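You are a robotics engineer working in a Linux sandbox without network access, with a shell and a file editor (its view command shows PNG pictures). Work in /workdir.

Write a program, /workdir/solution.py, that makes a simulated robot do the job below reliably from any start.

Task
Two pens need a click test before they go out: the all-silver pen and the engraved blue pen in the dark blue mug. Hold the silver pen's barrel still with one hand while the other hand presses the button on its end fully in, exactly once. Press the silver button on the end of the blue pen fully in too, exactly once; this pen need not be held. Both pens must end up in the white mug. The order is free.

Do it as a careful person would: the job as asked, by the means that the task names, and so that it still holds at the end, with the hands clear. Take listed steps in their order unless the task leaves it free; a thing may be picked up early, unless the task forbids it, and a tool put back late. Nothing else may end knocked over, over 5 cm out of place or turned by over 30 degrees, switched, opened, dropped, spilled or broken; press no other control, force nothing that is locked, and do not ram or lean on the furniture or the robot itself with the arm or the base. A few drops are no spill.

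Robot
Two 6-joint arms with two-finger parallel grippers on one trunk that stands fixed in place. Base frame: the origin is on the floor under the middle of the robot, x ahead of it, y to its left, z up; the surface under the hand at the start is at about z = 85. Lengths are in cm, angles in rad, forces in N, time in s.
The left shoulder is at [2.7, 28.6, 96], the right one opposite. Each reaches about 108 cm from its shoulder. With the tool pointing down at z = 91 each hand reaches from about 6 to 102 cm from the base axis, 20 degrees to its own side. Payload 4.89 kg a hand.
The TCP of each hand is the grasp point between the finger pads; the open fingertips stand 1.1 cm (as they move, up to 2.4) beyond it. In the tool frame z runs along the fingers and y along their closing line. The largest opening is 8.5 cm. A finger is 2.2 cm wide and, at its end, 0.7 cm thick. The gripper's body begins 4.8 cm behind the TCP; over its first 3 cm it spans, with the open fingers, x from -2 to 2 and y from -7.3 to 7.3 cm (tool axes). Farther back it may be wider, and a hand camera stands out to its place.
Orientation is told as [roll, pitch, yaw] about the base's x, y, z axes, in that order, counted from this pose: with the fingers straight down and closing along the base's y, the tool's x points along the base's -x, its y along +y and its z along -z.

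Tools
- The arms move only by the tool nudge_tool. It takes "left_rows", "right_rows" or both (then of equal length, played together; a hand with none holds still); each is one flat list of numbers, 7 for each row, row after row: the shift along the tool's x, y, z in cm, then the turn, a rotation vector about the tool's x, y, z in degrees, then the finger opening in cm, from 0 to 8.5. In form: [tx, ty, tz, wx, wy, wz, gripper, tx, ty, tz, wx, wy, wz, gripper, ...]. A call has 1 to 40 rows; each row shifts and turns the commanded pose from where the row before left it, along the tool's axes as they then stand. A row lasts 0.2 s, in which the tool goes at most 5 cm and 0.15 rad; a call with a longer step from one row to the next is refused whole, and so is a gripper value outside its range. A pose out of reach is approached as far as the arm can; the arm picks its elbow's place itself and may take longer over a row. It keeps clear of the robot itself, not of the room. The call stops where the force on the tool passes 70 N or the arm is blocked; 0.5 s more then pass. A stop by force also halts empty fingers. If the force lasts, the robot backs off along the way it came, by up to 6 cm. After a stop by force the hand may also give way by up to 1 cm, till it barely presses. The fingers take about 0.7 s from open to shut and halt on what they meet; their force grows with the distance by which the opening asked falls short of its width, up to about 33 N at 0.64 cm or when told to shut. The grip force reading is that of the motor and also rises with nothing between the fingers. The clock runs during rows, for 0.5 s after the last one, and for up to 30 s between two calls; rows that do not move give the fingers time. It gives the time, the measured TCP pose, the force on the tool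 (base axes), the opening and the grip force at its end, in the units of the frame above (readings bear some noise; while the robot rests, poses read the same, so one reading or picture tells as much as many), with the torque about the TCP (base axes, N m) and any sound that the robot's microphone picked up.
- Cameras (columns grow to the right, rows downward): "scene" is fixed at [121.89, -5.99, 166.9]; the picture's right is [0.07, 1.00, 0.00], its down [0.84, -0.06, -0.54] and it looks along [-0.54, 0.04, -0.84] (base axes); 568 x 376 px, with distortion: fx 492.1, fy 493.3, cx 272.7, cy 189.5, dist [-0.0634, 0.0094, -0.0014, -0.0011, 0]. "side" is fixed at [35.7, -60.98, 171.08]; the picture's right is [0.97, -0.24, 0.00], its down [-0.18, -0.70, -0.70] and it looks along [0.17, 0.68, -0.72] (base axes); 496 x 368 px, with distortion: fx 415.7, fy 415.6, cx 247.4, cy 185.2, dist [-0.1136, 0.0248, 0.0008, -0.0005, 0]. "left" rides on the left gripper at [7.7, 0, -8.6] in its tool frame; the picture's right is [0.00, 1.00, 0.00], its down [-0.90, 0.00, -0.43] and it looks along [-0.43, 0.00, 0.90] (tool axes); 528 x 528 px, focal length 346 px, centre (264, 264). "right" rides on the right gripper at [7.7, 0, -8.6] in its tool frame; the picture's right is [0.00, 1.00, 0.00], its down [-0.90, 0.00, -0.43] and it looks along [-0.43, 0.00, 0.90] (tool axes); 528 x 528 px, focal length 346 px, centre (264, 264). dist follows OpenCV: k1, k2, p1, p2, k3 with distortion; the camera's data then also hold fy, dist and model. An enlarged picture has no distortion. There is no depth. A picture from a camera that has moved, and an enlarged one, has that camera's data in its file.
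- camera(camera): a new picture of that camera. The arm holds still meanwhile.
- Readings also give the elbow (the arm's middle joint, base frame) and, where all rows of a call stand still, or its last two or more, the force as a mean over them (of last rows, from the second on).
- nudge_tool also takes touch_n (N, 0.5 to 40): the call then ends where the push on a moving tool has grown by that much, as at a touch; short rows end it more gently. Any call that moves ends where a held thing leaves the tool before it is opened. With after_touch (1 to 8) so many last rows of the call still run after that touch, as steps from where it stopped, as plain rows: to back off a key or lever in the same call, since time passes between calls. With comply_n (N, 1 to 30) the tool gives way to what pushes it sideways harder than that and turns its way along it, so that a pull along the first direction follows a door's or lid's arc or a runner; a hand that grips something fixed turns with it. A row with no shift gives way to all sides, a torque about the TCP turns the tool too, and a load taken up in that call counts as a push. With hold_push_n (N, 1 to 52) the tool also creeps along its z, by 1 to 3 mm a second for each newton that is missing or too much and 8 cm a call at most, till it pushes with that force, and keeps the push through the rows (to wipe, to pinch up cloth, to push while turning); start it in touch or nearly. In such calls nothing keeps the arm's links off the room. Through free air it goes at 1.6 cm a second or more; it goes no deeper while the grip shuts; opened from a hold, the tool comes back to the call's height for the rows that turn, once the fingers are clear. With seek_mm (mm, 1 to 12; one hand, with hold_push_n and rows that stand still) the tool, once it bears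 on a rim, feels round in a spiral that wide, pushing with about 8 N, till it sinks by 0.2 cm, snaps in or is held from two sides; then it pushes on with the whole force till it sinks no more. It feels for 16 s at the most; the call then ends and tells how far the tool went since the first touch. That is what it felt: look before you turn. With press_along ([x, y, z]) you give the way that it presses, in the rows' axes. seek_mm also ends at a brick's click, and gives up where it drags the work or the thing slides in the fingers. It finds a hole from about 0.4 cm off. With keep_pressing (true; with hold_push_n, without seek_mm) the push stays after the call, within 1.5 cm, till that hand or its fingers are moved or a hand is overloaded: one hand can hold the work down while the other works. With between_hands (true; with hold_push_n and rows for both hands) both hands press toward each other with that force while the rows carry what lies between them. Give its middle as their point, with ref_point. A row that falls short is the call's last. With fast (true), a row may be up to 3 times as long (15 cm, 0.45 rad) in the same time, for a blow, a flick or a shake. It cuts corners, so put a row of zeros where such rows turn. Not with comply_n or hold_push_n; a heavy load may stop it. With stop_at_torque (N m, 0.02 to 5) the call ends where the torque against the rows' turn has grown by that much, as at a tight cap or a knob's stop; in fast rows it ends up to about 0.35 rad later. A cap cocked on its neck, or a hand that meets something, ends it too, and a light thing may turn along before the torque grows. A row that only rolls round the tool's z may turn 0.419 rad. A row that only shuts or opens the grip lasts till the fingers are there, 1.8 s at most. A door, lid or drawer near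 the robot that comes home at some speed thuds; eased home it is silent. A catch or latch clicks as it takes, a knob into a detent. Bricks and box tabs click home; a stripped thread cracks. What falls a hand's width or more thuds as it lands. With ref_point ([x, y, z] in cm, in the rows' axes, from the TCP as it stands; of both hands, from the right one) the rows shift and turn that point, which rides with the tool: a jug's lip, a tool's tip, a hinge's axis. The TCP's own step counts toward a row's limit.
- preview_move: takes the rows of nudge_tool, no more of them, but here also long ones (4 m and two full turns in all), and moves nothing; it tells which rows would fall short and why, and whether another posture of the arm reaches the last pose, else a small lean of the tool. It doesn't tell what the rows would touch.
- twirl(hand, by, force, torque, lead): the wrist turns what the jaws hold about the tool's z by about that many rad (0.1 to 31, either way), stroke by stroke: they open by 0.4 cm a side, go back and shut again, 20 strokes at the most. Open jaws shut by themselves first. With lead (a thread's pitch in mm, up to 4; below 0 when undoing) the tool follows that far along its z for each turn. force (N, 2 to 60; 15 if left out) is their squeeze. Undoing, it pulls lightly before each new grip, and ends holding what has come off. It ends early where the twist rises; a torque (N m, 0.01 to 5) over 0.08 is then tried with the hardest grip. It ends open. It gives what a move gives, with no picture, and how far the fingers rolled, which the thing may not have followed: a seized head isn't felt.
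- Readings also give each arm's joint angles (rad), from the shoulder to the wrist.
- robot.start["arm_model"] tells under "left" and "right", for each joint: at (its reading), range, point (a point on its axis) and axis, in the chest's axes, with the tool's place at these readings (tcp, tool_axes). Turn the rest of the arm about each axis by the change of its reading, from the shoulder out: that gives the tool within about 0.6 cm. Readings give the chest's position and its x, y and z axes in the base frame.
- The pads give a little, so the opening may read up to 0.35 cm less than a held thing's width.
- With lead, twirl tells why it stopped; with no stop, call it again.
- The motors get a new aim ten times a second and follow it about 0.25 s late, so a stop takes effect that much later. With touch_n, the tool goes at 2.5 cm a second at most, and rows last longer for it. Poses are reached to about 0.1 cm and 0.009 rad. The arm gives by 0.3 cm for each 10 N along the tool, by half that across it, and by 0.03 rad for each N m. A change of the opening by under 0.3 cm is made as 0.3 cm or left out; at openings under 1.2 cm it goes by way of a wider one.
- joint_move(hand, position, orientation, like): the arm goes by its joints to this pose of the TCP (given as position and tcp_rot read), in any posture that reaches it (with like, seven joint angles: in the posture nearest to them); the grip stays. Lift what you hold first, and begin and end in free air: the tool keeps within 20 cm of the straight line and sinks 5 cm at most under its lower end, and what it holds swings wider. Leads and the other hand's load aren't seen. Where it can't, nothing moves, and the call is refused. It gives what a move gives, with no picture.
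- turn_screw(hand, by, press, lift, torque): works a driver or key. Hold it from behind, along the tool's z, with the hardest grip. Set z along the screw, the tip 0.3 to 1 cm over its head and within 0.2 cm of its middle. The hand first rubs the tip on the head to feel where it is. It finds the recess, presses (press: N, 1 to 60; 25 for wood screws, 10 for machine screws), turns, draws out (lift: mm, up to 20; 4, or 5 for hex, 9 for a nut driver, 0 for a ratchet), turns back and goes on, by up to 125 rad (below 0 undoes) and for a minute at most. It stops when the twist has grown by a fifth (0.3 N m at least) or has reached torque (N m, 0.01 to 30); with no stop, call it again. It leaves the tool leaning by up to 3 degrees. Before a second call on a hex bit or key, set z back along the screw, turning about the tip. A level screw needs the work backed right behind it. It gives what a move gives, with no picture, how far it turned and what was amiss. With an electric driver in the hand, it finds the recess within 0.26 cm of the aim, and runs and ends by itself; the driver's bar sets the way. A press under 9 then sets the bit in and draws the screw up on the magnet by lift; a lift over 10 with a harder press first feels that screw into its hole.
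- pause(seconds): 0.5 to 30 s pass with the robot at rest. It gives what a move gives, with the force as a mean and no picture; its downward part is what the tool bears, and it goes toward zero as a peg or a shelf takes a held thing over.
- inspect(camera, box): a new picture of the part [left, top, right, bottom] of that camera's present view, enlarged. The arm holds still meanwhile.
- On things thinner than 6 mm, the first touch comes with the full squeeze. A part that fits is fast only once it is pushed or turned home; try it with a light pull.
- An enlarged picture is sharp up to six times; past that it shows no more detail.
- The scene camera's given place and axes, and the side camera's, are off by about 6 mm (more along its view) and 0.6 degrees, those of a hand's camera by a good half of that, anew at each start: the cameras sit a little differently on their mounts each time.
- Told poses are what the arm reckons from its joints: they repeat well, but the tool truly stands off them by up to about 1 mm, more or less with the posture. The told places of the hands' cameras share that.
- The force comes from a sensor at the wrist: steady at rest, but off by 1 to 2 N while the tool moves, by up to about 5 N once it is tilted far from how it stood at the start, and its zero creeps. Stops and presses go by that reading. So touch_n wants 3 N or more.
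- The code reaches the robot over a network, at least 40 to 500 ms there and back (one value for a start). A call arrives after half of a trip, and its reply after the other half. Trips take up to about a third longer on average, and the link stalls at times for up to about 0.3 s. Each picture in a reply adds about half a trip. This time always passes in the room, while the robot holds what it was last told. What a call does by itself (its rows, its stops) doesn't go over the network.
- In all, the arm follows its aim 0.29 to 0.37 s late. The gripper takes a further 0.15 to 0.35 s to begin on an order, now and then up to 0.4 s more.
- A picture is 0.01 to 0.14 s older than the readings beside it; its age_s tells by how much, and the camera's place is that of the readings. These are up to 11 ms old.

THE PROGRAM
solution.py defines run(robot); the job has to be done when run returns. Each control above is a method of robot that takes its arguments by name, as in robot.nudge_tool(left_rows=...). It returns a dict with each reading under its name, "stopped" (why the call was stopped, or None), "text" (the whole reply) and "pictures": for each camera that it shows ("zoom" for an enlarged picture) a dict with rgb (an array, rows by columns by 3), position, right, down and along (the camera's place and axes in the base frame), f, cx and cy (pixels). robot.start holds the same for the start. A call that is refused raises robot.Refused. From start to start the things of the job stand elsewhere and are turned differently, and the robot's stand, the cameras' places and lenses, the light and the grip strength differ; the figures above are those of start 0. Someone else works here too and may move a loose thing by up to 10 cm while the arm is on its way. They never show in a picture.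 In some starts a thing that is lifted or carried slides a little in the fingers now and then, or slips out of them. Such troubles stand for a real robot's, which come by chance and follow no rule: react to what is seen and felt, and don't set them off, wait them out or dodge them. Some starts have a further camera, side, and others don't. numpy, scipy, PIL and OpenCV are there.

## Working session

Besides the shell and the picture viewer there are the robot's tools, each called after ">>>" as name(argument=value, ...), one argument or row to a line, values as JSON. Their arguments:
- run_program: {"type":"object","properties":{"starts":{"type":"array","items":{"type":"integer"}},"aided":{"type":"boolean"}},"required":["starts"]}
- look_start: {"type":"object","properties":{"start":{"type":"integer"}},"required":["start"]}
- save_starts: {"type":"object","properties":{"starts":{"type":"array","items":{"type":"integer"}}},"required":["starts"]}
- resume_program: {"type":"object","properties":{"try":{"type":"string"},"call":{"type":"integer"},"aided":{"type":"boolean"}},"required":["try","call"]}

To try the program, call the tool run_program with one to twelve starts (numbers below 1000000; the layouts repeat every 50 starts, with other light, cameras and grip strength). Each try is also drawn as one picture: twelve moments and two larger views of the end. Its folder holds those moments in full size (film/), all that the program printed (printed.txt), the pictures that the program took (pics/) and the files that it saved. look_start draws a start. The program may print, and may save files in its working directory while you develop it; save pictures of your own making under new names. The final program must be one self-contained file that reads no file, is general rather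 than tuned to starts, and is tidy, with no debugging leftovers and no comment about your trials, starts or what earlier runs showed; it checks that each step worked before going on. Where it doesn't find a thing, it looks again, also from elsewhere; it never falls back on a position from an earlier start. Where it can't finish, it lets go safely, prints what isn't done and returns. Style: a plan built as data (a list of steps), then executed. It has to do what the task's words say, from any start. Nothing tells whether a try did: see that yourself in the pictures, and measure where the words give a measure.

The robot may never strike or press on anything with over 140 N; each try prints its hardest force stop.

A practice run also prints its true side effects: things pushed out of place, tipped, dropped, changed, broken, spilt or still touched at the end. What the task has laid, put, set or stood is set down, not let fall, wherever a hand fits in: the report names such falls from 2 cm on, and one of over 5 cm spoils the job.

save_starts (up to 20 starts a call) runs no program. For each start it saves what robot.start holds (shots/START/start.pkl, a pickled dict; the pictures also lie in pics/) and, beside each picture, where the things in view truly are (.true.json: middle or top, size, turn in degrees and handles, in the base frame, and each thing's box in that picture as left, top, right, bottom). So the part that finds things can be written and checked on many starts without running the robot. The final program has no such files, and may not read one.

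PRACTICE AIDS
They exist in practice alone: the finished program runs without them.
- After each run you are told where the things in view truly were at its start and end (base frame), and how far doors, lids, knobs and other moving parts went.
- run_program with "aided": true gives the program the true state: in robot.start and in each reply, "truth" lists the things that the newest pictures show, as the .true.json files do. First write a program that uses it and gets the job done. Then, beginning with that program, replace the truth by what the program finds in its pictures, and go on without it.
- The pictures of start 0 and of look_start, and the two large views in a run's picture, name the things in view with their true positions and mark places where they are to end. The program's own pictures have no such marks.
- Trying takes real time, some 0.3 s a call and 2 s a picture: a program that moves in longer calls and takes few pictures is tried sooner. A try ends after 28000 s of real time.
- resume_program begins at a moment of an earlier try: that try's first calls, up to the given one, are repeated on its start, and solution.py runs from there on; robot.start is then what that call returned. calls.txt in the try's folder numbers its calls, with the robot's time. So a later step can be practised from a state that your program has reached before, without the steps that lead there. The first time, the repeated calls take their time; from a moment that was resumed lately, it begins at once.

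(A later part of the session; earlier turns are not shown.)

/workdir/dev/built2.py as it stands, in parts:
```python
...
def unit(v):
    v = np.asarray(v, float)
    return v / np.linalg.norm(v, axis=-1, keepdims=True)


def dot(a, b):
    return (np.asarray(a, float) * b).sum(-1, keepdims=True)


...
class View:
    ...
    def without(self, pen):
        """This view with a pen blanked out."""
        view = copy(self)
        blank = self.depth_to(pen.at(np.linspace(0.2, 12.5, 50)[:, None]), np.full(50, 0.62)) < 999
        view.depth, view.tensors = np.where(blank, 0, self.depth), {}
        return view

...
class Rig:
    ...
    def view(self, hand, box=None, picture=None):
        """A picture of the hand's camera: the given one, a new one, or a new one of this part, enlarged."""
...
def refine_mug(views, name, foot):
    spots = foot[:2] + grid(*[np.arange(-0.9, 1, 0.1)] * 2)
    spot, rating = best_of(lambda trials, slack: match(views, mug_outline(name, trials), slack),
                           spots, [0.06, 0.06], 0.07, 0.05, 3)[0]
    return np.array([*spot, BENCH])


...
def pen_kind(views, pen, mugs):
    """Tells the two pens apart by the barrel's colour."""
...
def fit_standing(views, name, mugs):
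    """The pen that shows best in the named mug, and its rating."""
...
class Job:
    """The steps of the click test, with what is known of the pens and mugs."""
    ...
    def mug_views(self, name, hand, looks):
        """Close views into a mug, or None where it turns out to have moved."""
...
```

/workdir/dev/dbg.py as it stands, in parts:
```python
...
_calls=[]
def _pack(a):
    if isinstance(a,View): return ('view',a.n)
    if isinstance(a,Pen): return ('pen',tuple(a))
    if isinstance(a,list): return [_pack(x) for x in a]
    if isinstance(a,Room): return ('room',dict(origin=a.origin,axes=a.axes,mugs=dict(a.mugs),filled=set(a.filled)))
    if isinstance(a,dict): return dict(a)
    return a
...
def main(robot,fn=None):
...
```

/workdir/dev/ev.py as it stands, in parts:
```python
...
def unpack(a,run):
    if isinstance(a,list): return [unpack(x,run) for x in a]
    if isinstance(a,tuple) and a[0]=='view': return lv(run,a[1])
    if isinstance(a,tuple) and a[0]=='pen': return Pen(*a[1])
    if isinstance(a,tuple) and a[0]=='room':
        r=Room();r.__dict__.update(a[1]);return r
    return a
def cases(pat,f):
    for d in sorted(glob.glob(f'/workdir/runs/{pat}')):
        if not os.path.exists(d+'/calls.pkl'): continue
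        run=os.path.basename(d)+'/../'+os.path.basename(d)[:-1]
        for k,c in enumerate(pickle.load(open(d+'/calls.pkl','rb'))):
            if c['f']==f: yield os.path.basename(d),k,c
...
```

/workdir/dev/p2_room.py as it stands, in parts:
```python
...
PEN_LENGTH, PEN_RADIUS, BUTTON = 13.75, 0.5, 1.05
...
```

>>> run_program(
  starts=[2012,2063,2114,2165,2216,2267,2318,2369,2420,2471,2522,2573],
)

```text
start 2012: the program ran to its end; ended at 401 s after 150 calls; force stops 0; side effects: none; picture: runs/023_start2012/film.png
truly, at the start (base frame, cm): blank ballpoint pen middle [83.7, -18.1, 85.7], turned 90.0 degrees; pen button middle [76.8, -18.1, 85.5], slid to -0.0 (shut 0.0, open 0.5); mug middle [40.2, -9.9, 89.7], turned -110.0 degrees; engraved ballpoint pen middle [95.1, -0.7, 91.1], turned 31.0 degrees; narrow hinged door middle [62.9, -54.9, 132.1], turned to 125.0 degrees (shut 0.0, open 127.0)
truly, at the end (base frame, cm): blank ballpoint pen middle [42.4, -7.3, 91.7], turned 66.0 degrees; pen button middle [43.0, -4.5, 97.9], slid to -0.0 (shut 0.0, open 0.5); mug middle [40.2, -9.9, 89.7], turned -110.0 degrees; pen button middle [42.4, -4.1, 96.6], slid to -0.0 (shut 0.0, open 0.5); engraved ballpoint pen middle [40.6, -7.8, 91.1], turned 92.0 degrees; narrow hinged door middle [62.9, -54.9, 132.1], turned to 125.0 degrees (shut 0.0, open 127.0)
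truly, parts that move: pen button slides from 0 (shut) to 5 (open) mm: -0 at the start, -0 to 5 on the way, -0 at the end; narrow hinged door turns from 0 (shut) to 127 (open) degrees: 125 at the start, 125 to 125 on the way, 125 at the end; side hatch slides from 0 (shut) to 289 (open) mm: 289 at the start, 289 to 289 on the way, 289 at the end; program dial turns from -50 (shut) to 50 (open) degrees: 0 at the start, 0 to 0 on the way, 0 at the end
Both pens stand in the white mug; 2 clicks were heard.

start 2063: the program ran to its end; ended at 421 s after 168 calls; force stops 0; side effects: none; picture: runs/023_start2063/film.png
truly, at the start (base frame, cm): blank ballpoint pen middle [83.7, -13.2, 85.7], turned 90.0 degrees; pen button middle [76.8, -13.1, 85.5], slid to -0.0 (shut 0.0, open 0.5); mug middle [44.5, -22.7, 89.7], turned 43.0 degrees; pen button middle [97.1, 1.5, 97.0], slid to -0.0 (shut 0.0, open 0.5); engraved ballpoint pen middle [95.1, 4.3, 91.1], turned 31.0 degrees; narrow hinged door middle [62.9, -49.9, 132.1], turned to 125.0 degrees (shut 0.0, open 127.0); blank ballpoint pen middle [69.9, 35.4, 86.2], turned 90.0 degrees; blank ballpoint pen middle [69.9, 38.5, 86.2], turned -90.0 degrees; pen tray middle [70.5, 40.0, 85.5], turned -90.0 degrees; blank ballpoint pen middle [69.9, 41.4, 86.2], turned 90.0 degrees; side hatch middle [94.9, 19.3, 133.6], slid to 28.9 (shut 0.0, open 28.9)
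truly, at the end (base frame, cm): blank ballpoint pen middle [44.7, -23.0, 91.6], turned 77.0 degrees; pen button middle [44.8, -19.9, 97.7], slid to -0.0 (shut 0.0, open 0.5); mug middle [44.5, -22.7, 89.7], turned 43.0 degrees; pen button middle [44.0, -19.6, 96.6], slid to -0.0 (shut 0.0, open 0.5); engraved ballpoint pen middle [42.8, -23.4, 91.0], turned -12.0 degrees; narrow hinged door middle [62.9, -49.9, 132.1], turned to 125.0 degrees (shut 0.0, open 127.0)
truly, parts that move: pen button slides from 0 (shut) to 5 (open) mm: -0 at the start, -0 to 5 on the way, -0 at the end; narrow hinged door turns from 0 (shut) to 127 (open) degrees: 125 at the start, 125 to 125 on the way, 125 at the end; side hatch slides from 0 (shut) to 289 (open) mm: 289 at the start, 289 to 289 on the way, 289 at the end; start button slides from 0 (shut) to 5 (open) mm: -0 at the start, -0 to -0 on the way, -0 at the end
Could not put the silver pen in the white mug this time: the silver pen is not to be seen in the white mug
Both pens stand in the white mug; 2 clicks were heard.

start 2114: the program ran to its end; ended at 468 s after 154 calls; force stops 0; side effects: none; picture: runs/023_start2114/film.png
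truly, at the start (base frame, cm): blank ballpoint pen middle [83.7, -13.2, 85.7], turned 90.0 degrees; pen button middle [76.8, -13.1, 85.5], slid to -0.0 (shut 0.0, open 0.5); mug middle [58.1, -19.3, 89.7], turned -134.0 degrees; pen button middle [97.1, 1.5, 97.0], slid to -0.0 (shut 0.0, open 0.5); engraved ballpoint pen middle [95.1, 4.3, 91.1], turned 31.0 degrees; narrow hinged door middle [62.9, -49.9, 132.1], turned to 125.0 degrees (shut 0.0, open 127.0); blank ballpoint pen middle [69.9, 35.4, 86.2], turned 90.0 degrees; blank ballpoint pen middle [69.9, 38.5, 86.2], turned -90.0 degrees; pen tray middle [70.5, 40.0, 85.5], turned -90.0 degrees; blank ballpoint pen middle [69.9, 41.4, 86.2], turned 90.0 degrees
truly, at the end (base frame, cm): blank ballpoint pen middle [58.7, -17.5, 91.0], turned -7.0 degrees; pen button middle [58.9, -13.6, 96.6], slid to -0.0 (shut 0.0, open 0.5); mug middle [58.1, -19.3, 89.7], turned -134.0 degrees; pen button middle [62.7, -15.0, 97.8], slid to -0.0 (shut 0.0, open 0.5); engraved ballpoint pen middle [60.3, -16.8, 91.6], turned 63.0 degrees; narrow hinged door middle [62.9, -49.9, 132.1], turned to 125.0 degrees (shut 0.0, open 127.0)
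truly, parts that move: pen button slides from 0 (shut) to 5 (open) mm: -0 at the start, -0 to 5 on the way, -0 at the end; narrow hinged door turns from 0 (shut) to 127 (open) degrees: 125 at the start, 125 to 125 on the way, 125 at the end; side hatch slides from 0 (shut) to 289 (open) mm: 289 at the start, 289 to 289 on the way, 289 at the end; emergency stop slides from 0 (shut) to 8 (open) mm: 0 at the start, 0 to 0 on the way, 0 at the end; start button slides from 0 (shut) to 5 (open) mm: -0 at the start, -0 to -0 on the way, -0 at the end
Both pens stand in the white mug; 2 clicks were heard.

start 2165: the program ran to its end; ended at 371 s after 154 calls; force stops 0; side effects: none; picture: runs/023_start2165/film.png
truly, at the start (base frame, cm): blank ballpoint pen middle [83.7, -23.2, 85.7], turned 90.0 degrees; mug middle [40.0, -15.6, 89.7], turned 79.0 degrees; engraved ballpoint pen middle [95.1, -5.7, 91.1], turned 31.0 degrees; narrow hinged door middle [62.9, -59.9, 132.1], turned to 125.0 degrees (shut 0.0, open 127.0)
truly, at the end (base frame, cm): blank ballpoint pen middle [41.5, -16.5, 91.7], turned 80.0 degrees; pen button middle [42.0, -13.7, 97.9], slid to -0.0 (shut 0.0, open 0.5); mug middle [40.0, -15.6, 89.7], turned 79.0 degrees; pen button middle [41.1, -13.2, 96.6], slid to -0.0 (shut 0.0, open 0.5); engraved ballpoint pen middle [39.6, -16.7, 90.9], turned 168.0 degrees; narrow hinged door middle [62.9, -59.9, 132.1], turned to 125.0 degrees (shut 0.0, open 127.0)
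truly, parts that move: narrow hinged door turns from 0 (shut) to 127 (open) degrees: 125 at the start, 125 to 125 on the way, 125 at the end; side hatch slides from 0 (shut) to 289 (open) mm: 289 at the start, 289 to 289 on the way, 289 at the end; pen button slides from 0 (shut) to 5 (open) mm: -0 at the start, -0 to 5 on the way, -0 at the end; emergency stop slides from 0 (shut) to 8 (open) mm: 0 at the start, 0 to 0 on the way, 0 at the end; start button slides from 0 (shut) to 5 (open) mm: -0 at the start, -0 to -0 on the way, -0 at the end
Both pens stand in the white mug; 2 clicks were heard.

start 2216: the program ran to its end; ended at 404 s after 157 calls; force stops 0; side effects: none; picture: runs/023_start2216/film.png
truly, at the start (base frame, cm): blank ballpoint pen middle [83.7, -23.1, 85.7], turned 90.0 degrees; mug middle [55.1, -40.6, 89.7], turned -46.0 degrees; pen button middle [97.1, -8.4, 97.0], slid to -0.0 (shut 0.0, open 0.5); engraved ballpoint pen middle [95.1, -5.7, 91.1], turned 31.0 degrees; narrow hinged door middle [62.9, -59.9, 132.1], turned to 125.0 degrees (shut 0.0, open 127.0)
truly, at the end (base frame, cm): blank ballpoint pen middle [52.8, -39.1, 91.1], turned 22.0 degrees; pen button middle [52.1, -35.3, 96.7], slid to -0.0 (shut 0.0, open 0.5); mug middle [55.1, -40.6, 89.7], turned -46.0 degrees; pen button middle [56.9, -36.1, 96.8], slid to -0.0 (shut 0.0, open 0.5); engraved ballpoint pen middle [53.5, -37.9, 91.1], turned -39.0 degrees; narrow hinged door middle [62.9, -59.9, 132.1], turned to 125.0 degrees (shut 0.0, open 127.0)
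truly, parts that move: pen button slides from 0 (shut) to 5 (open) mm: -0 at the start, -0 to 5 on the way, -0 at the end; narrow hinged door turns from 0 (shut) to 127 (open) degrees: 125 at the start, 125 to 125 on the way, 125 at the end; side hatch slides from 0 (shut) to 289 (open) mm: 289 at the start, 289 to 289 on the way, 289 at the end; start button slides from 0 (shut) to 5 (open) mm: -0 at the start, -0 to -0 on the way, -0 at the end
Both pens stand in the white mug; 2 clicks were heard.

start 2267: the program ran to its end; ended at 421 s after 156 calls; force stops 0; side effects: none; picture: runs/023_start2267/film.png
truly, at the start (base frame, cm): blank ballpoint pen middle [83.7, -13.2, 85.7], turned 90.0 degrees; mug middle [46.3, -0.7, 89.7], turned 21.0 degrees; pen button middle [97.1, 1.5, 97.0], slid to -0.0 (shut 0.0, open 0.5); engraved ballpoint pen middle [95.1, 4.3, 91.1], turned 31.0 degrees; narrow hinged door middle [62.9, -49.9, 132.1], turned to 125.0 degrees (shut 0.0, open 127.0)
truly, at the end (base frame, cm): blank ballpoint pen middle [45.9, -1.3, 91.3], turned 68.0 degrees; pen button middle [47.0, 2.4, 96.9], slid to -0.0 (shut 0.0, open 0.5); mug middle [46.3, -0.7, 89.7], turned 21.0 degrees; pen button middle [46.2, 2.8, 96.6], slid to -0.0 (shut 0.0, open 0.5); engraved ballpoint pen middle [44.3, -0.8, 91.1], turned 113.0 degrees; narrow hinged door middle [62.9, -49.9, 132.1], turned to 125.0 degrees (shut 0.0, open 127.0)
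truly, parts that move: pen button slides from 0 (shut) to 5 (open) mm: -0 at the start, -0 to 5 on the way, -0 at the end; narrow hinged door turns from 0 (shut) to 127 (open) degrees: 125 at the start, 125 to 125 on the way, 125 at the end; side hatch slides from 0 (shut) to 289 (open) mm: 289 at the start, 289 to 289 on the way, 289 at the end; emergency stop slides from 0 (shut) to 8 (open) mm: 0 at the start, 0 to 0 on the way, 0 at the end; start button slides from 0 (shut) to 5 (open) mm: -0 at the start, -0 to -0 on the way, -0 at the end
Both pens stand in the white mug; 2 clicks were heard.

start 2318: the program ran to its end; ended at 405 s after 159 calls; force stops 0; side effects: none; picture: runs/023_start2318/film.png
truly, at the start (base frame, cm): blank ballpoint pen middle [83.7, -18.2, 85.7], turned 90.0 degrees; mug middle [53.6, -33.9, 89.7], turned 95.0 degrees; engraved ballpoint pen middle [95.1, -0.7, 91.1], turned 31.0 degrees; narrow hinged door middle [62.9, -54.9, 132.1], turned to 125.0 degrees (shut 0.0, open 127.0)
truly, at the end (base frame, cm): blank ballpoint pen middle [53.3, -36.9, 91.2], turned 140.0 degrees; pen button middle [49.4, -36.3, 96.8], slid to -0.0 (shut 0.0, open 0.5); mug middle [53.6, -33.9, 89.7], turned 95.0 degrees; pen button middle [56.9, -32.6, 96.5], slid to -0.0 (shut 0.0, open 0.5); engraved ballpoint pen middle [54.0, -35.5, 91.1], turned 63.0 degrees; narrow hinged door middle [62.9, -54.9, 132.1], turned to 125.0 degrees (shut 0.0, open 127.0)
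truly, parts that move: narrow hinged door turns from 0 (shut) to 127 (open) degrees: 125 at the start, 125 to 125 on the way, 125 at the end; side hatch slides from 0 (shut) to 289 (open) mm: 289 at the start, 289 to 289 on the way, 289 at the end; pen button slides from 0 (shut) to 5 (open) mm: -0 at the start, -0 to 5 on the way, -0 at the end
Both pens stand in the white mug; 2 clicks were heard.

start 2369: the program ran to its end; ended at 398 s after 164 calls; force stops 0; side effects: none; picture: runs/023_start2369/film.png
truly, at the start (base frame, cm): blank ballpoint pen middle [73.7, -8.2, 85.7], turned 90.0 degrees; mug middle [39.2, -19.2, 89.7], turned -156.0 degrees; pen button middle [87.1, 6.5, 97.0], slid to -0.0 (shut 0.0, open 0.5); engraved ballpoint pen middle [85.1, 9.3, 91.1], turned 31.0 degrees; narrow hinged door middle [52.9, -44.9, 132.1], turned to 125.0 degrees (shut 0.0, open 127.0); side hatch middle [84.9, 24.3, 133.6], slid to 28.9 (shut 0.0, open 28.9)
truly, at the end (base frame, cm): blank ballpoint pen middle [39.8, -19.1, 91.2], turned 180.0 degrees; pen button middle [36.8, -16.6, 96.9], slid to -0.0 (shut 0.0, open 0.5); mug middle [39.2, -19.2, 89.7], turned -156.0 degrees; pen button middle [43.6, -15.1, 96.6], slid to -0.0 (shut 0.0, open 0.5); engraved ballpoint pen middle [41.1, -18.0, 90.9], turned 155.0 degrees; narrow hinged door middle [52.9, -44.9, 132.1], turned to 125.0 degrees (shut 0.0, open 127.0)
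truly, parts that move: pen button slides from 0 (shut) to 5 (open) mm: -0 at the start, -0 to 5 on the way, -0 at the end; narrow hinged door turns from 0 (shut) to 127 (open) degrees: 125 at the start, 125 to 125 on the way, 125 at the end; side hatch slides from 0 (shut) to 289 (open) mm: 289 at the start, 289 to 289 on the way, 289 at the end; start button slides from 0 (shut) to 5 (open) mm: -0 at the start, -0 to -0 on the way, -0 at the end
Both pens stand in the white mug; 2 clicks were heard.

start 2420: the program ran to its end; ended at 463 s after 178 calls; force stops 0; side effects: none; picture: runs/023_start2420/film.png
truly, at the start (base frame, cm): blank ballpoint pen middle [83.7, -18.2, 85.7], turned 90.0 degrees; pen button middle [76.8, -18.1, 85.5], slid to -0.0 (shut 0.0, open 0.5); mug middle [40.3, -35.5, 89.7], turned 26.0 degrees; engraved ballpoint pen middle [95.1, -0.7, 91.1], turned 31.0 degrees; narrow hinged door middle [62.9, -54.9, 132.1], turned to 125.0 degrees (shut 0.0, open 127.0); blank ballpoint pen middle [69.9, 30.4, 86.2], turned 90.0 degrees; blank ballpoint pen middle [69.9, 33.5, 86.2], turned -90.0 degrees
truly, at the end (base frame, cm): blank ballpoint pen middle [37.9, -35.5, 91.2], turned 113.0 degrees; pen button middle [39.4, -32.0, 96.9], slid to -0.0 (shut 0.0, open 0.5); mug middle [40.3, -35.5, 89.7], turned 26.0 degrees; pen button middle [40.3, -32.2, 96.6], slid to -0.0 (shut 0.0, open 0.5); engraved ballpoint pen middle [39.0, -36.1, 91.1], turned 116.0 degrees; narrow hinged door middle [62.9, -54.9, 132.1], turned to 125.0 degrees (shut 0.0, open 127.0)
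truly, parts that move: pen button slides from 0 (shut) to 5 (open) mm: -0 at the start, -0 to 5 on the way, -0 at the end; narrow hinged door turns from 0 (shut) to 127 (open) degrees: 125 at the start, 125 to 125 on the way, 125 at the end; side hatch slides from 0 (shut) to 289 (open) mm: 289 at the start, 289 to 289 on the way, 289 at the end; start button slides from 0 (shut) to 5 (open) mm: -0 at the start, -0 to -0 on the way, -0 at the end
Both pens stand in the white mug; 2 clicks were heard.

start 2471: the program ran to its end; ended at 438 s after 154 calls; force stops 0; side effects: none; picture: runs/023_start2471/film.png
truly, at the start (base frame, cm): blank ballpoint pen middle [83.7, -18.1, 85.7], turned 90.0 degrees; pen button middle [76.8, -18.1, 85.5], slid to -0.0 (shut 0.0, open 0.5); mug middle [46.4, -24.4, 89.7], turned 100.0 degrees; pen button middle [97.1, -3.4, 97.0], slid to -0.0 (shut 0.0, open 0.5); engraved ballpoint pen middle [95.1, -0.7, 91.1], turned 31.0 degrees; narrow hinged door middle [62.9, -54.9, 132.1], turned to 125.0 degrees (shut 0.0, open 127.0); blank ballpoint pen middle [69.9, 30.4, 86.2], turned 90.0 degrees
truly, at the end (base frame, cm): blank ballpoint pen middle [45.8, -26.1, 91.0], turned 25.0 degrees; pen button middle [44.6, -22.4, 96.6], slid to -0.0 (shut 0.0, open 0.5); mug middle [46.4, -24.4, 89.7], turned 100.0 degrees; pen button middle [48.5, -22.1, 97.6], slid to -0.0 (shut 0.0, open 0.5); engraved ballpoint pen middle [46.9, -24.9, 91.5], turned 87.0 degrees; narrow hinged door middle [62.9, -54.9, 132.1], turned to 125.0 degrees (shut 0.0, open 127.0)
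truly, parts that move: pen button slides from 0 (shut) to 5 (open) mm: -0 at the start, -0 to 5 on the way, -0 at the end; narrow hinged door turns from 0 (shut) to 127 (open) degrees: 125 at the start, 125 to 125 on the way, 125 at the end; side hatch slides from 0 (shut) to 289 (open) mm: 289 at the start, 289 to 289 on the way, 289 at the end; start button slides from 0 (shut) to 5 (open) mm: -0 at the start, -0 to -0 on the way, -0 at the end
Both pens stand in the white mug; 2 clicks were heard.

start 2522: the program ran to its end; ended at 386 s after 153 calls; force stops 0; side effects: none; picture: runs/023_start2522/film.png
truly, at the start (base frame, cm): blank ballpoint pen middle [88.7, -18.2, 85.7], turned 90.0 degrees; mug middle [56.0, -8.2, 89.7], turned 93.0 degrees; engraved ballpoint pen middle [100.1, -0.7, 91.1], turned 31.0 degrees; narrow hinged door middle [67.9, -54.9, 132.1], turned to 125.0 degrees (shut 0.0, open 127.0)
truly, at the end (base frame, cm): blank ballpoint pen middle [56.0, -9.3, 91.1], turned 52.0 degrees; pen button middle [59.5, -7.2, 96.7], slid to -0.0 (shut 0.0, open 0.5); mug middle [56.0, -8.2, 89.7], turned 93.0 degrees; pen button middle [59.9, -8.1, 96.7], slid to -0.0 (shut 0.0, open 0.5); engraved ballpoint pen middle [56.7, -10.2, 91.0], turned 140.0 degrees; narrow hinged door middle [67.9, -54.9, 132.1], turned to 125.0 degrees (shut 0.0, open 127.0)
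truly, parts that move: narrow hinged door turns from 0 (shut) to 127 (open) degrees: 125 at the start, 125 to 125 on the way, 125 at the end; side hatch slides from 0 (shut) to 289 (open) mm: 289 at the start, 289 to 289 on the way, 289 at the end; pen button slides from 0 (shut) to 5 (open) mm: -0 at the start, -0 to 5 on the way, -0 at the end; start button slides from 0 (shut) to 5 (open) mm: -0 at the start, -0 to -0 on the way, -0 at the end
Both pens stand in the white mug; 2 clicks were heard.

start 2573: the program ran to its end; ended at 407 s after 155 calls; force stops 0; side effects: none; picture: runs/023_start2573/film.png
truly, at the start (base frame, cm): blank ballpoint pen middle [88.7, -18.1, 85.7], turned 90.0 degrees; mug middle [55.4, -25.2, 89.7], turned -3.0 degrees; engraved ballpoint pen middle [100.1, -0.7, 91.1], turned 31.0 degrees; narrow hinged door middle [67.9, -54.9, 132.1], turned to 125.0 degrees (shut 0.0, open 127.0)
truly, at the end (base frame, cm): blank ballpoint pen middle [53.0, -25.2, 91.0], turned -123.0 degrees; pen button middle [49.5, -23.4, 96.7], slid to -0.0 (shut 0.0, open 0.5); mug middle [55.4, -25.2, 89.7], turned -3.0 degrees; pen button middle [56.7, -22.0, 96.6], slid to -0.0 (shut 0.0, open 0.5); engraved ballpoint pen middle [53.6, -24.5, 91.1], turned 101.0 degrees; narrow hinged door middle [67.9, -54.9, 132.1], turned to 125.0 degrees (shut 0.0, open 127.0)
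truly, parts that move: narrow hinged door turns from 0 (shut) to 127 (open) degrees: 125 at the start, 125 to 125 on the way, 125 at the end; side hatch slides from 0 (shut) to 289 (open) mm: 289 at the start, 289 to 289 on the way, 289 at the end; pen button slides from 0 (shut) to 5 (open) mm: -0 at the start, -0 to 5 on the way, -0 at the end; start button slides from 0 (shut) to 5 (open) mm: -0 at the start, -0 to -0 on the way, -0 at the end; reset button slides from 0 (shut) to 5 (open) mm: -0 at the start, -0 to -0 on the way, -0 at the end
Both pens stand in the white mug; 2 clicks were heard.
```

View /workdir/runs/023_start2063/film.png

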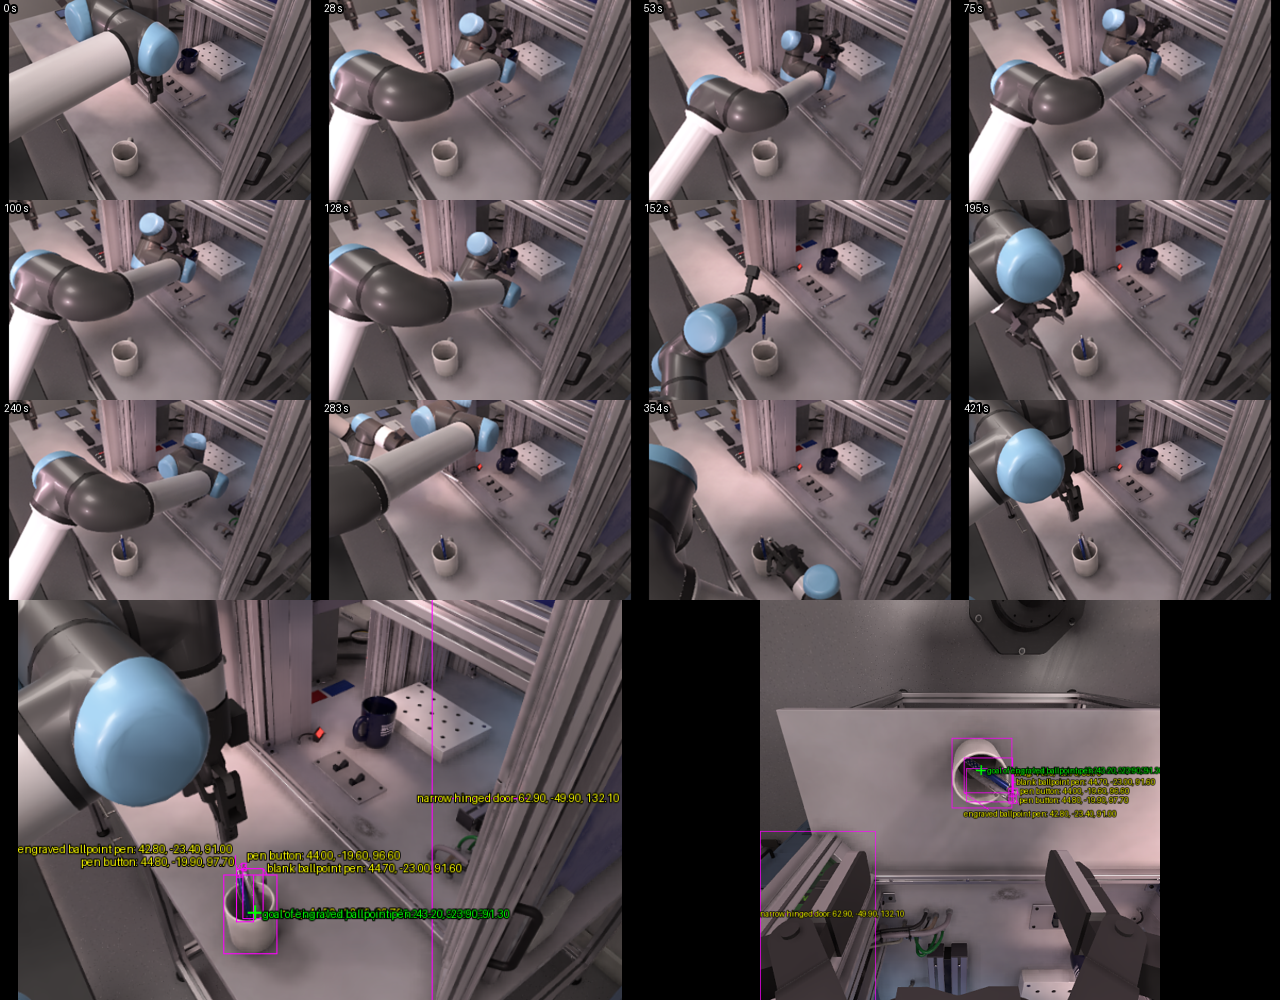

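```bash
cd /workdir/runs/023_start2063; ls . pics | head -80; tail -30 calls.txt | cut -c1-200
```

```text
.:
calls.txt
film
film.png
pics
printed.txt
solution.py

pics:
000_left.json
000_left.png
000_right.json
000_right.png
000_scene.json
000_scene.png
000_side.json
000_side.png
004_right.json
004_right.png
008_right.json
008_right.png
009_zoom.json
009_zoom.png
013_right.json
013_right.png
014_zoom.json
014_zoom.png
019_zoom.json
019_zoom.png
048_right.json
048_right.png
049_zoom.json
049_zoom.png
053_right.json
053_right.png
054_zoom.json
054_zoom.png
060_zoom.json
060_zoom.png
078_zoom.json
078_zoom.png
080_zoom.json
080_zoom.png
081_zoom.json
081_zoom.png
082_left.json
082_left.png
089_left.json
089_left.png
099_left.json
099_left.png
100_zoom.json
100_zoom.png
102_left.json
102_left.png
103_zoom.json
103_zoom.png
109_right.json
109_right.png
114_zoom.json
114_zoom.png
131_zoom.json
131_zoom.png
133_zoom.json
133_zoom.png
134_zoom.json
134_zoom.png
163_zoom.json
163_zoom.png
165_zoom.json
165_zoom.png
166_zoom.json
166_zoom.png
167_left.json
167_left.png
174_left.json
174_left.png
183_left.json
183_left.png
184_zoom.json
139 342.5 s nudge_tool
140 346.4 s nudge_tool
141 346.4 s camera
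142 350.4 s nudge_tool
143 353.9 s nudge_tool
144 355.6 s nudge_tool
145 357.5 s nudge_tool
146 360.5 s nudge_tool
147 366.2 s nudge_tool
148 370.3 s nudge_tool
149 370.4 s camera
150 370.7 s inspect
151 375.8 s nudge_tool
152 375.9 s camera
153 376.2 s inspect
154 384.4 s nudge_tool
155 384.4 s camera
156 384.7 s inspect
157 390.4 s nudge_tool
158 390.5 s camera
159 390.8 s inspect
160 402.5 s nudge_tool
161 404.4 s nudge_tool
162 406.5 s nudge_tool
163 406.6 s camera
164 406.9 s inspect
165 410.6 s nudge_tool
166 410.6 s camera
167 411.0 s inspect
168 420.5 s nudge_tool
```

```bash
cd /workdir/runs/023_start2063/pics; ls | grep zoom.png | tail -8; python - <<'E'
import cv2,glob,numpy as np
fs=sorted(glob.glob('*zoom.png'))[-6:]
ims=[cv2.resize((255*(cv2.imread(f)/255)**.7).astype(np.uint8),(420,420)) for f in fs]
cv2.imwrite('/workdir/v/f.png',np.vstack([np.hstack(ims[:3]),np.hstack(ims[3:])]))
E
```

```text
165_zoom.png
166_zoom.png
184_zoom.png
188_zoom.png
191_zoom.png
194_zoom.png
200_zoom.png
203_zoom.png
```

View /workdir/v/f.png

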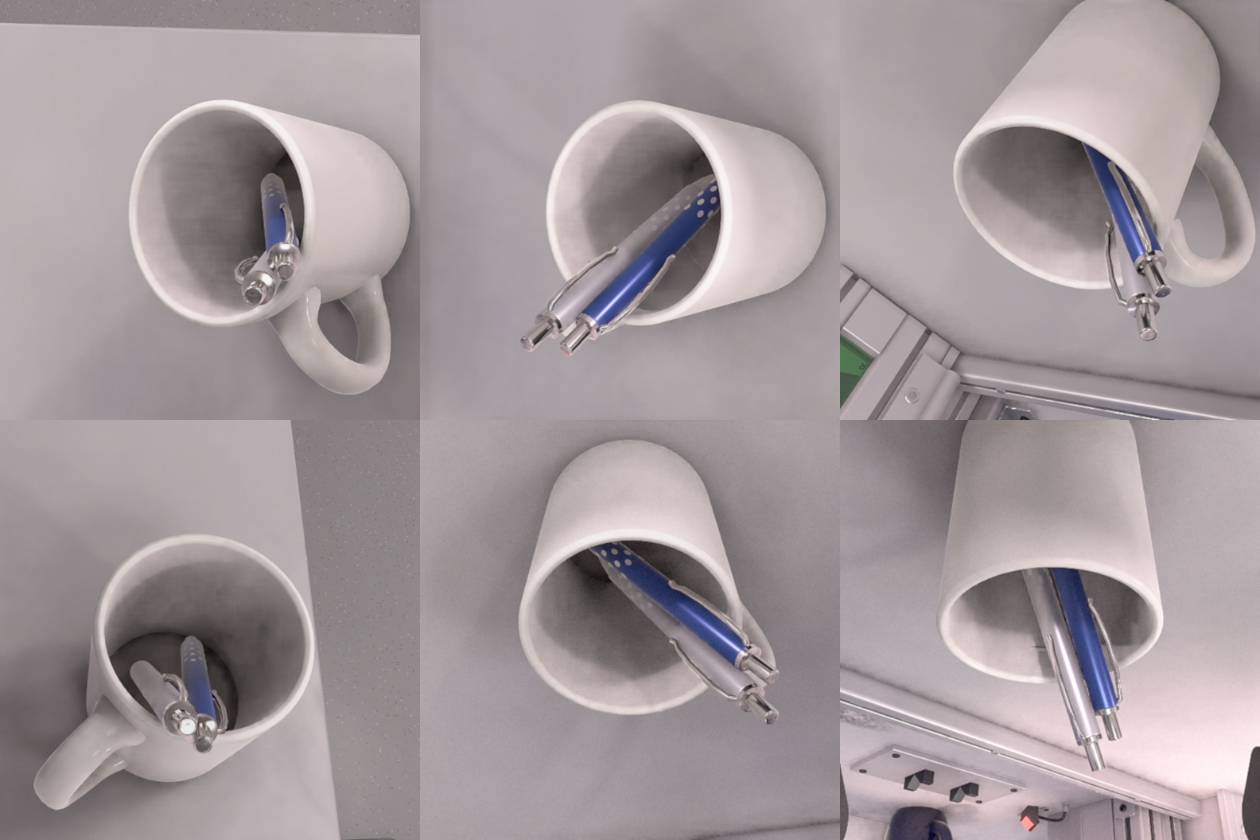

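```bash
cd /workdir/dev; cat ev.py; sed -n '/^def find_standing/,/^def mark_contrast/p' p5_find.py; sed -n '/def put(/,/def let_go/p' p6_job.py
```

```text
exec(open('/workdir/dev/load.py').read())
N=[]
def NOTE(*a): N.append(a)
NAME={'blue':'engraved ballpoint pen','silver':'blank ballpoint pen'}
def unpack(a,run):
    if isinstance(a,list): return [unpack(x,run) for x in a]
    if isinstance(a,tuple) and a[0]=='view': return lv(run,a[1])
    if isinstance(a,tuple) and a[0]=='pen': return Pen(*a[1])
    if isinstance(a,tuple) and a[0]=='room':
        r=Room();r.__dict__.update(a[1]);return r
    return a
def cases(pat,f):
    for d in sorted(glob.glob(f'/workdir/runs/{pat}')):
        if not os.path.exists(d+'/calls.pkl'): continue
        run=os.path.basename(d)+'/../'+os.path.basename(d)[:-1]
        for k,c in enumerate(pickle.load(open(d+'/calls.pkl','rb'))):
            if c['f']==f: yield os.path.basename(d),k,c
def lv(run,n):
    d=pickle.load(open(f'/workdir/runs/{run}/v{n:02d}.pkl','rb'))
    v=View(dict(rgb=cv2.imdecode(d['png'],1),right=d['axes'][0],down=d['axes'][1],along=d['axes'][2],f=d['f'],cx=d['centre'][0],cy=d['centre'][1]),d['position'])
    v.depth=cv2.resize(d['depth'],v.depth.shape[::-1],interpolation=cv2.INTER_NEAREST);v.d=d;v.n=n
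    return v
def err(pen,c):
    """along, lateral, tilt"""
    if pen is None: return None
    if not c['truth']: return np.full(3,np.nan)
    P=[t for t in c['truth'] if t['name']==NAME[c['kind']]];B=[t for t in c['truth'] if t['name']=='pen button']
    if not P: return np.full(3,np.nan)
    ce=min((np.array(t['centre']) for t in P),key=lambda x:np.linalg.norm(x-pen.at(7.4)))
    B=[t for t in B if np.linalg.norm(t['centre']+6.85*unit(t['axis'])-ce)<.6]
    if not B:
        e=pen.at(7.4)-ce;return np.array([e@pen.way,max(0,np.linalg.norm(e-(e@pen.way)*pen.way)-.25),np.nan])
    t=B[0];w=unit(t['axis']);e=pen.at(.55)-t['centre']
    return np.array([e@w,np.linalg.norm(e-(e@w)*w),np.degrees(np.arccos(min(1,w@pen.way)))])
def evaluate(pat,f,verbose=False):
    E=[];miss=0
    for run,k,c in cases(pat,f):
        if c['truth'] is None: continue
        N.clear();pen=globals()[f](*unpack(c['a'],run));e=err(pen,c)
        if verbose: print(run,k,c['kind'],fmt(e),[fmt(n[-1]) for n in N if n[0]!='kind'][:3])
        if e is None: miss+=1
        else: E.append(e)
    E=np.array(E);print(f,len(E),'miss',miss,'mean',fmt(np.nanmean(E,0)),'rms',fmt(np.sqrt(np.nanmean(E**2,0))),'max',fmt(np.nanmax(np.abs(E),0)))
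def truepen(c,near,mug=None):
    P=[t for t in c['truth'] if t['name']==NAME[c['kind']]];B=[t for t in c['truth'] if t['name']=='pen button']
    if not P: return None
    ce=min((np.array(t['centre']) for t in P),key=lambda x:np.linalg.norm(x-near))
    B=[t for t in B if np.linalg.norm(t['centre']+6.85*unit(t['axis'])-ce)<.6]
    if not B: return None
    w=unit(B[0]['axis']);return Pen(np.array(B[0]['centre'])-.55*w,w,mug)
def restore(run,k):
    d=pickle.load(open(f'/workdir/runs/{run}/trouble{k}.pkl','rb'))
    class R: start=d['state']
    j=Job(R);j.room.__dict__.update(d['room']);j.rig.__dict__.update({a:unpack(b,run) for a,b in d['rig'].items()})
    j.__dict__.update({k:({a:unpack(b,run) for a,b in v.items()} if isinstance(v,dict) else v) for k,v in d['job'].items()})
    return j
def find_standing(views, kinds, name, mugs):
    """The pens of these kinds that stand in the named mug, by kind."""
    pens = {}
    for _ in range(2):
        pen, rating = fit_standing(views, name, mugs)
        NOTE("standing", name, pen, rating)
        if rating < STANDING_RATING:
            break
        pens.setdefault(pen_kind(views, pen, mugs), pen)
        if set(kinds) <= set(pens):
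            break
        views = [view.without(pen) for view in views]
    return {kind: pens[kind] for kind in kinds if kind in pens}


def mark_contrast(view, pen, kind):
    def put(self, kind):
        """Stands the pen in the white mug, tip first, and lets go once it rests on the bottom."""
        rig, room = self.rig, self.room
        if rig.held is None and kind not in self.delivered:
            pen = self.locate(kind)
            if pen.mug != "white":
                self.pick(kind, pen)
        if kind in self.delivered:
            return
        with self.else_regrasp():
            place, axes = self.line_up()
        way, foot = axes @ rig.held.way, room.mugs["white"]
        with rig.returning("right"):
            rig.glide("right", place - 1.0 * way, axes, 0.5, touch_n=4)
            rig.face("left", foot + 5 * UP, 30, -80, 35)
            self.spot_mug(rig.view("left"), "white", foot)
            rig.park("left")
            NOTE("stays", apart(room.mugs["white"], foot))
            if apart(room.mugs["white"], foot) > 2:
                raise Trouble("the white mug has moved")
            rig.line("right", place + 1.2 * way, step=0.08, touch_n=4)
        NOTE("bottom", (rig.pose("right")[0] - place) @ way)
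        TRUTH(self, kind, rig.held.moved(*rig.pose("right")))
        self.let_go("white")
        for at in retreat(place, axes):
            rig.glide("right", at, step=0.7)
        if kind not in self.look_in_mug(sorted(self.delivered | {kind}), "white", "left"):
            raise Trouble(f"the {kind} pen is not to be seen in the white mug")

    def let_go(self, mug=None):
```

```bash
cd /workdir/dev; cat > t15.py <<'E'
exec(open('ev.py').read())
from multiprocessing import Pool
STANDING_RATING=0
_po=pen_outline
LIM=[1.0]
def pen_outline(ends,ways,mugs,length=PEN_LENGTH):
    o=_po(ends,ways,mugs,length)
    def outline(view):
        p,t,w,s=o(view)
        c=np.abs(dot(unit(view.position-ends),ways))
        return p,t,w,s&(c<LIM[0])
    return outline
def one(a):
    run,k,c=a
    views,kinds,name,mugs=unpack(c['a'],run)
    if name!='white': return None
    o=f"{run} {k} {len(kinds)}"
    for lim in (1.0,0.92):
        LIM[0]=lim;vs=views;o+=' |'
        for i in range(3):
            pen,r=fit_standing(vs,name,mugs)
            o+=f" {str(pen_kind(vs,pen,mugs))[0]}{r:.2f}"
            vs=[v.without(pen) for v in vs]
    return o
with Pool(2) as p:
    for l in p.map(one,list(cases('02[02]*','find_standing'))):
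        if l: print(l)
E
time python t15.py
```

```text
Still running in the background as job /tmp/bash_jobs.1000/aaa53226dfdf (pid 7964).
```

```bash
cat /tmp/bash_jobs.1000/aaa53226dfdf/stdout /tmp/bash_jobs.1000/aaa53226dfdf/stderr
```

```text
020_start1000 3 1 | b0.51 N0.13 s0.12 | b0.51 N0.13 s0.12
020_start1000 8 2 | b0.50 s0.48 N0.22 | b0.50 s0.45 N0.23
020_start1051 3 1 | b0.53 N0.18 s0.16 | b0.53 N0.18 s0.16
020_start1051 8 2 | b0.50 s0.45 s0.16 | b0.50 s0.45 s0.16
020_start1102 3 1 | b0.45 s0.29 s0.19 | b0.44 s0.25 s0.18
020_start1102 11 2 | s0.29 b0.38 s0.16 | s0.29 b0.35 s0.38
020_start1153 3 1 | b0.27 N0.21 s0.13 | b0.27 N0.21 s0.13
020_start1153 4 1 | b0.36 s0.34 s0.28 | b0.46 s0.24 s0.29
020_start1153 9 2 | s0.33 b0.32 N0.19 | s0.33 b0.32 N0.19
020_start1204 3 1 | b0.39 s0.18 N0.24 | b0.39 s0.21 s0.19
020_start1204 8 2 | b0.43 s0.36 s0.28 | b0.43 s0.36 N0.24
020_start1255 3 1 | b0.32 N0.17 s0.17 | b0.32 N0.18 s0.17
020_start1255 8 2 | s0.47 b0.43 s0.21 | s0.47 b0.43 s0.21
020_start1306 3 1 | b0.36 s0.18 N0.22 | b0.36 s0.24 s0.17
020_start1306 8 2 | s0.30 s0.37 N0.26 | s0.37 s0.38 N0.26
020_start1306 9 1 | s0.31 b0.34 s0.28 | s0.37 b0.35 s0.22
020_start1357 3 1 | b0.40 s0.22 s0.26 | b0.40 s0.24 s0.21
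020_start1357 8 2 | s0.45 b0.31 s0.24 | s0.45 b0.31 s0.23
020_start1408 3 1 | b0.42 s0.21 s0.16 | b0.42 s0.22 s0.18
020_start1408 8 2 | b0.43 s0.37 s0.25 | b0.43 s0.35 s0.25
020_start1459 3 1 | b0.42 N0.26 s0.25 | b0.42 N0.24 s0.23
020_start1459 8 2 | s0.47 b0.41 s0.24 | s0.47 b0.41 s0.24
020_start1510 3 1 | b0.41 s0.20 s0.28 | b0.41 s0.25 s0.19
020_start1510 8 2 | s0.32 s0.21 b0.36 | s0.32 b0.31 b0.37
020_start1510 9 1 | s0.44 b0.41 s0.21 | s0.44 b0.40 s0.22
020_start1561 3 1 | b0.48 N0.24 s0.12 | b0.48 N0.24 s0.08
020_start1561 8 2 | b0.50 s0.40 s0.21 | b0.50 s0.43 s0.18
022_start12 3 1 | b0.56 s0.13 N0.14 | b0.56 s0.13 s0.16
022_start12 8 2 | b0.51 s0.25 s0.21 | b0.51 s0.27 s0.23
022_start12 9 1 | b0.39 s0.25 s0.29 | b0.42 s0.24 N0.20
022_start12 10 1 | s0.44 b0.43 s0.29 | b0.43 s0.38 s0.18
022_start13 3 1 | b0.28 s0.24 s0.24 | b0.35 s0.24 s0.31
022_start13 4 1 | b0.36 s0.21 s0.28 | s0.39 s0.32 s0.21
022_start13 9 2 | b0.34 s0.30 s0.30 | b0.39 s0.37 s0.25
022_start14 4 1 | b0.41 N0.22 N0.21 | b0.41 N0.24 N0.18
022_start14 9 2 | b0.40 s0.34 s0.34 | b0.40 s0.34 s0.34
022_start15 2 1 | s0.15 s0.18 s0.18 | s0.13 N0.16 s0.11
022_start15 3 1 | s0.15 N0.20 s0.23 | s0.12 s0.13 s0.12
022_start15 7 1 | b0.45 s0.19 s0.17 | b0.38 N0.16 s0.14
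022_start15 12 2 | s0.37 b0.43 s0.22 | s0.37 b0.32 s0.25
022_start16 3 1 | b0.39 N0.20 s0.23 | b0.39 N0.20 s0.15
022_start16 8 2 | b0.40 s0.28 s0.31 | b0.40 N0.21 s0.36
022_start16 9 1 | b0.40 s0.21 s0.29 | b0.40 s0.31 s0.23
022_start16 10 1 | b0.41 s0.33 N0.36 | b0.41 s0.33 N0.24
022_start19 3 1 | b0.36 N0.21 N0.22 | b0.43 s0.28 N0.20
022_start19 8 2 | b0.37 s0.29 N0.22 | b0.37 s0.27 s0.32
022_start2 3 1 | b0.44 s0.17 s0.14 | b0.44 s0.16 s0.16
022_start2 8 1 | b0.49 N0.16 s0.15 | b0.49 s0.20 s0.24
022_start2 10 2 | b0.46 s0.38 s0.19 | b0.46 s0.39 s0.17
022_start20 3 1 | s0.46 s0.25 s0.21 | s0.45 s0.20 s0.24
022_start20 4 1 | b0.42 s0.22 s0.22 | b0.42 s0.22 s0.15
022_start20 9 2 | s0.32 s0.34 s0.29 | s0.35 b0.30 s0.30
022_start20 10 1 | s0.37 s0.44 N0.25 | s0.37 s0.27 s0.20
022_start20 11 1 | s0.42 b0.43 s0.19 | s0.42 b0.43 s0.17
022_start3 7 1 | s0.15 s0.28 s0.22 | s0.12 N0.14 N0.14
022_start3 8 1 | s0.20 s0.18 N0.18 | s0.26 s0.16 N0.13
022_start3 21 1 | s0.14 s0.22 s0.20 | s0.11 s0.13 N0.18
022_start3 22 1 | s0.19 s0.17 N0.25 | s0.25 s0.14 N0.17
022_start3 36 1 | s0.15 s0.22 N0.16 | s0.12 N0.14 N0.18
022_start3 37 1 | s0.20 s0.20 s0.17 | s0.26 s0.15 s0.12
022_start3 50 1 | s0.15 s0.27 s0.23 | s0.12 N0.12 N0.15
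022_start3 51 1 | s0.21 s0.18 N0.19 | s0.26 s0.14 N0.15
022_start3 64 1 | s0.15 s0.21 s0.21 | s0.12 N0.13 N0.15
022_start3 65 1 | s0.21 s0.19 N0.19 | s0.24 s0.15 N0.12
022_start35 3 1 | b0.43 s0.24 N0.23 | b0.43 s0.24 N0.19
022_start35 10 2 | b0.43 s0.37 s0.25 | b0.43 s0.37 s0.25

real	11m23.215s
user	21m49.408s
sys	0m4.587s
```

```bash
cd /workdir/dev; cat > many.py <<'E'
# collects extra views into the white mug (practice only)
import dbg
from dbg import *
LOOKS=[(24,-45,85),(24,-70,25),(24,-10,28),(26,-80,55),(26,0,55),(24,-120,30)]
_look=Job.look_in_mug
def look(self,kinds,name,hand):
    if name=='white' and hand=='left':
        views=self.mug_views(name,hand,LOOKS)
        if views:
            self.room.mugs[name]=refine_mug(views,name,self.room.mugs[name])
            T=self.rig.robot.camera(camera='left').get('truth')
            dbg._calls.append(dict(f='many',a=[dbg._pack(views),list(kinds),name,dict(self.room.mugs)],truth=T));pickle.dump(dbg._calls,open('calls.pkl','wb'))
    return _look(self,kinds,name,hand)
Job.look_in_mug=look
E
cat > ../solution.py <<'E'
import sys;sys.path.insert(0,'/workdir/dev')
import many,dbg
def run(robot): dbg.main(robot)
E
```

```text
(no output)
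```

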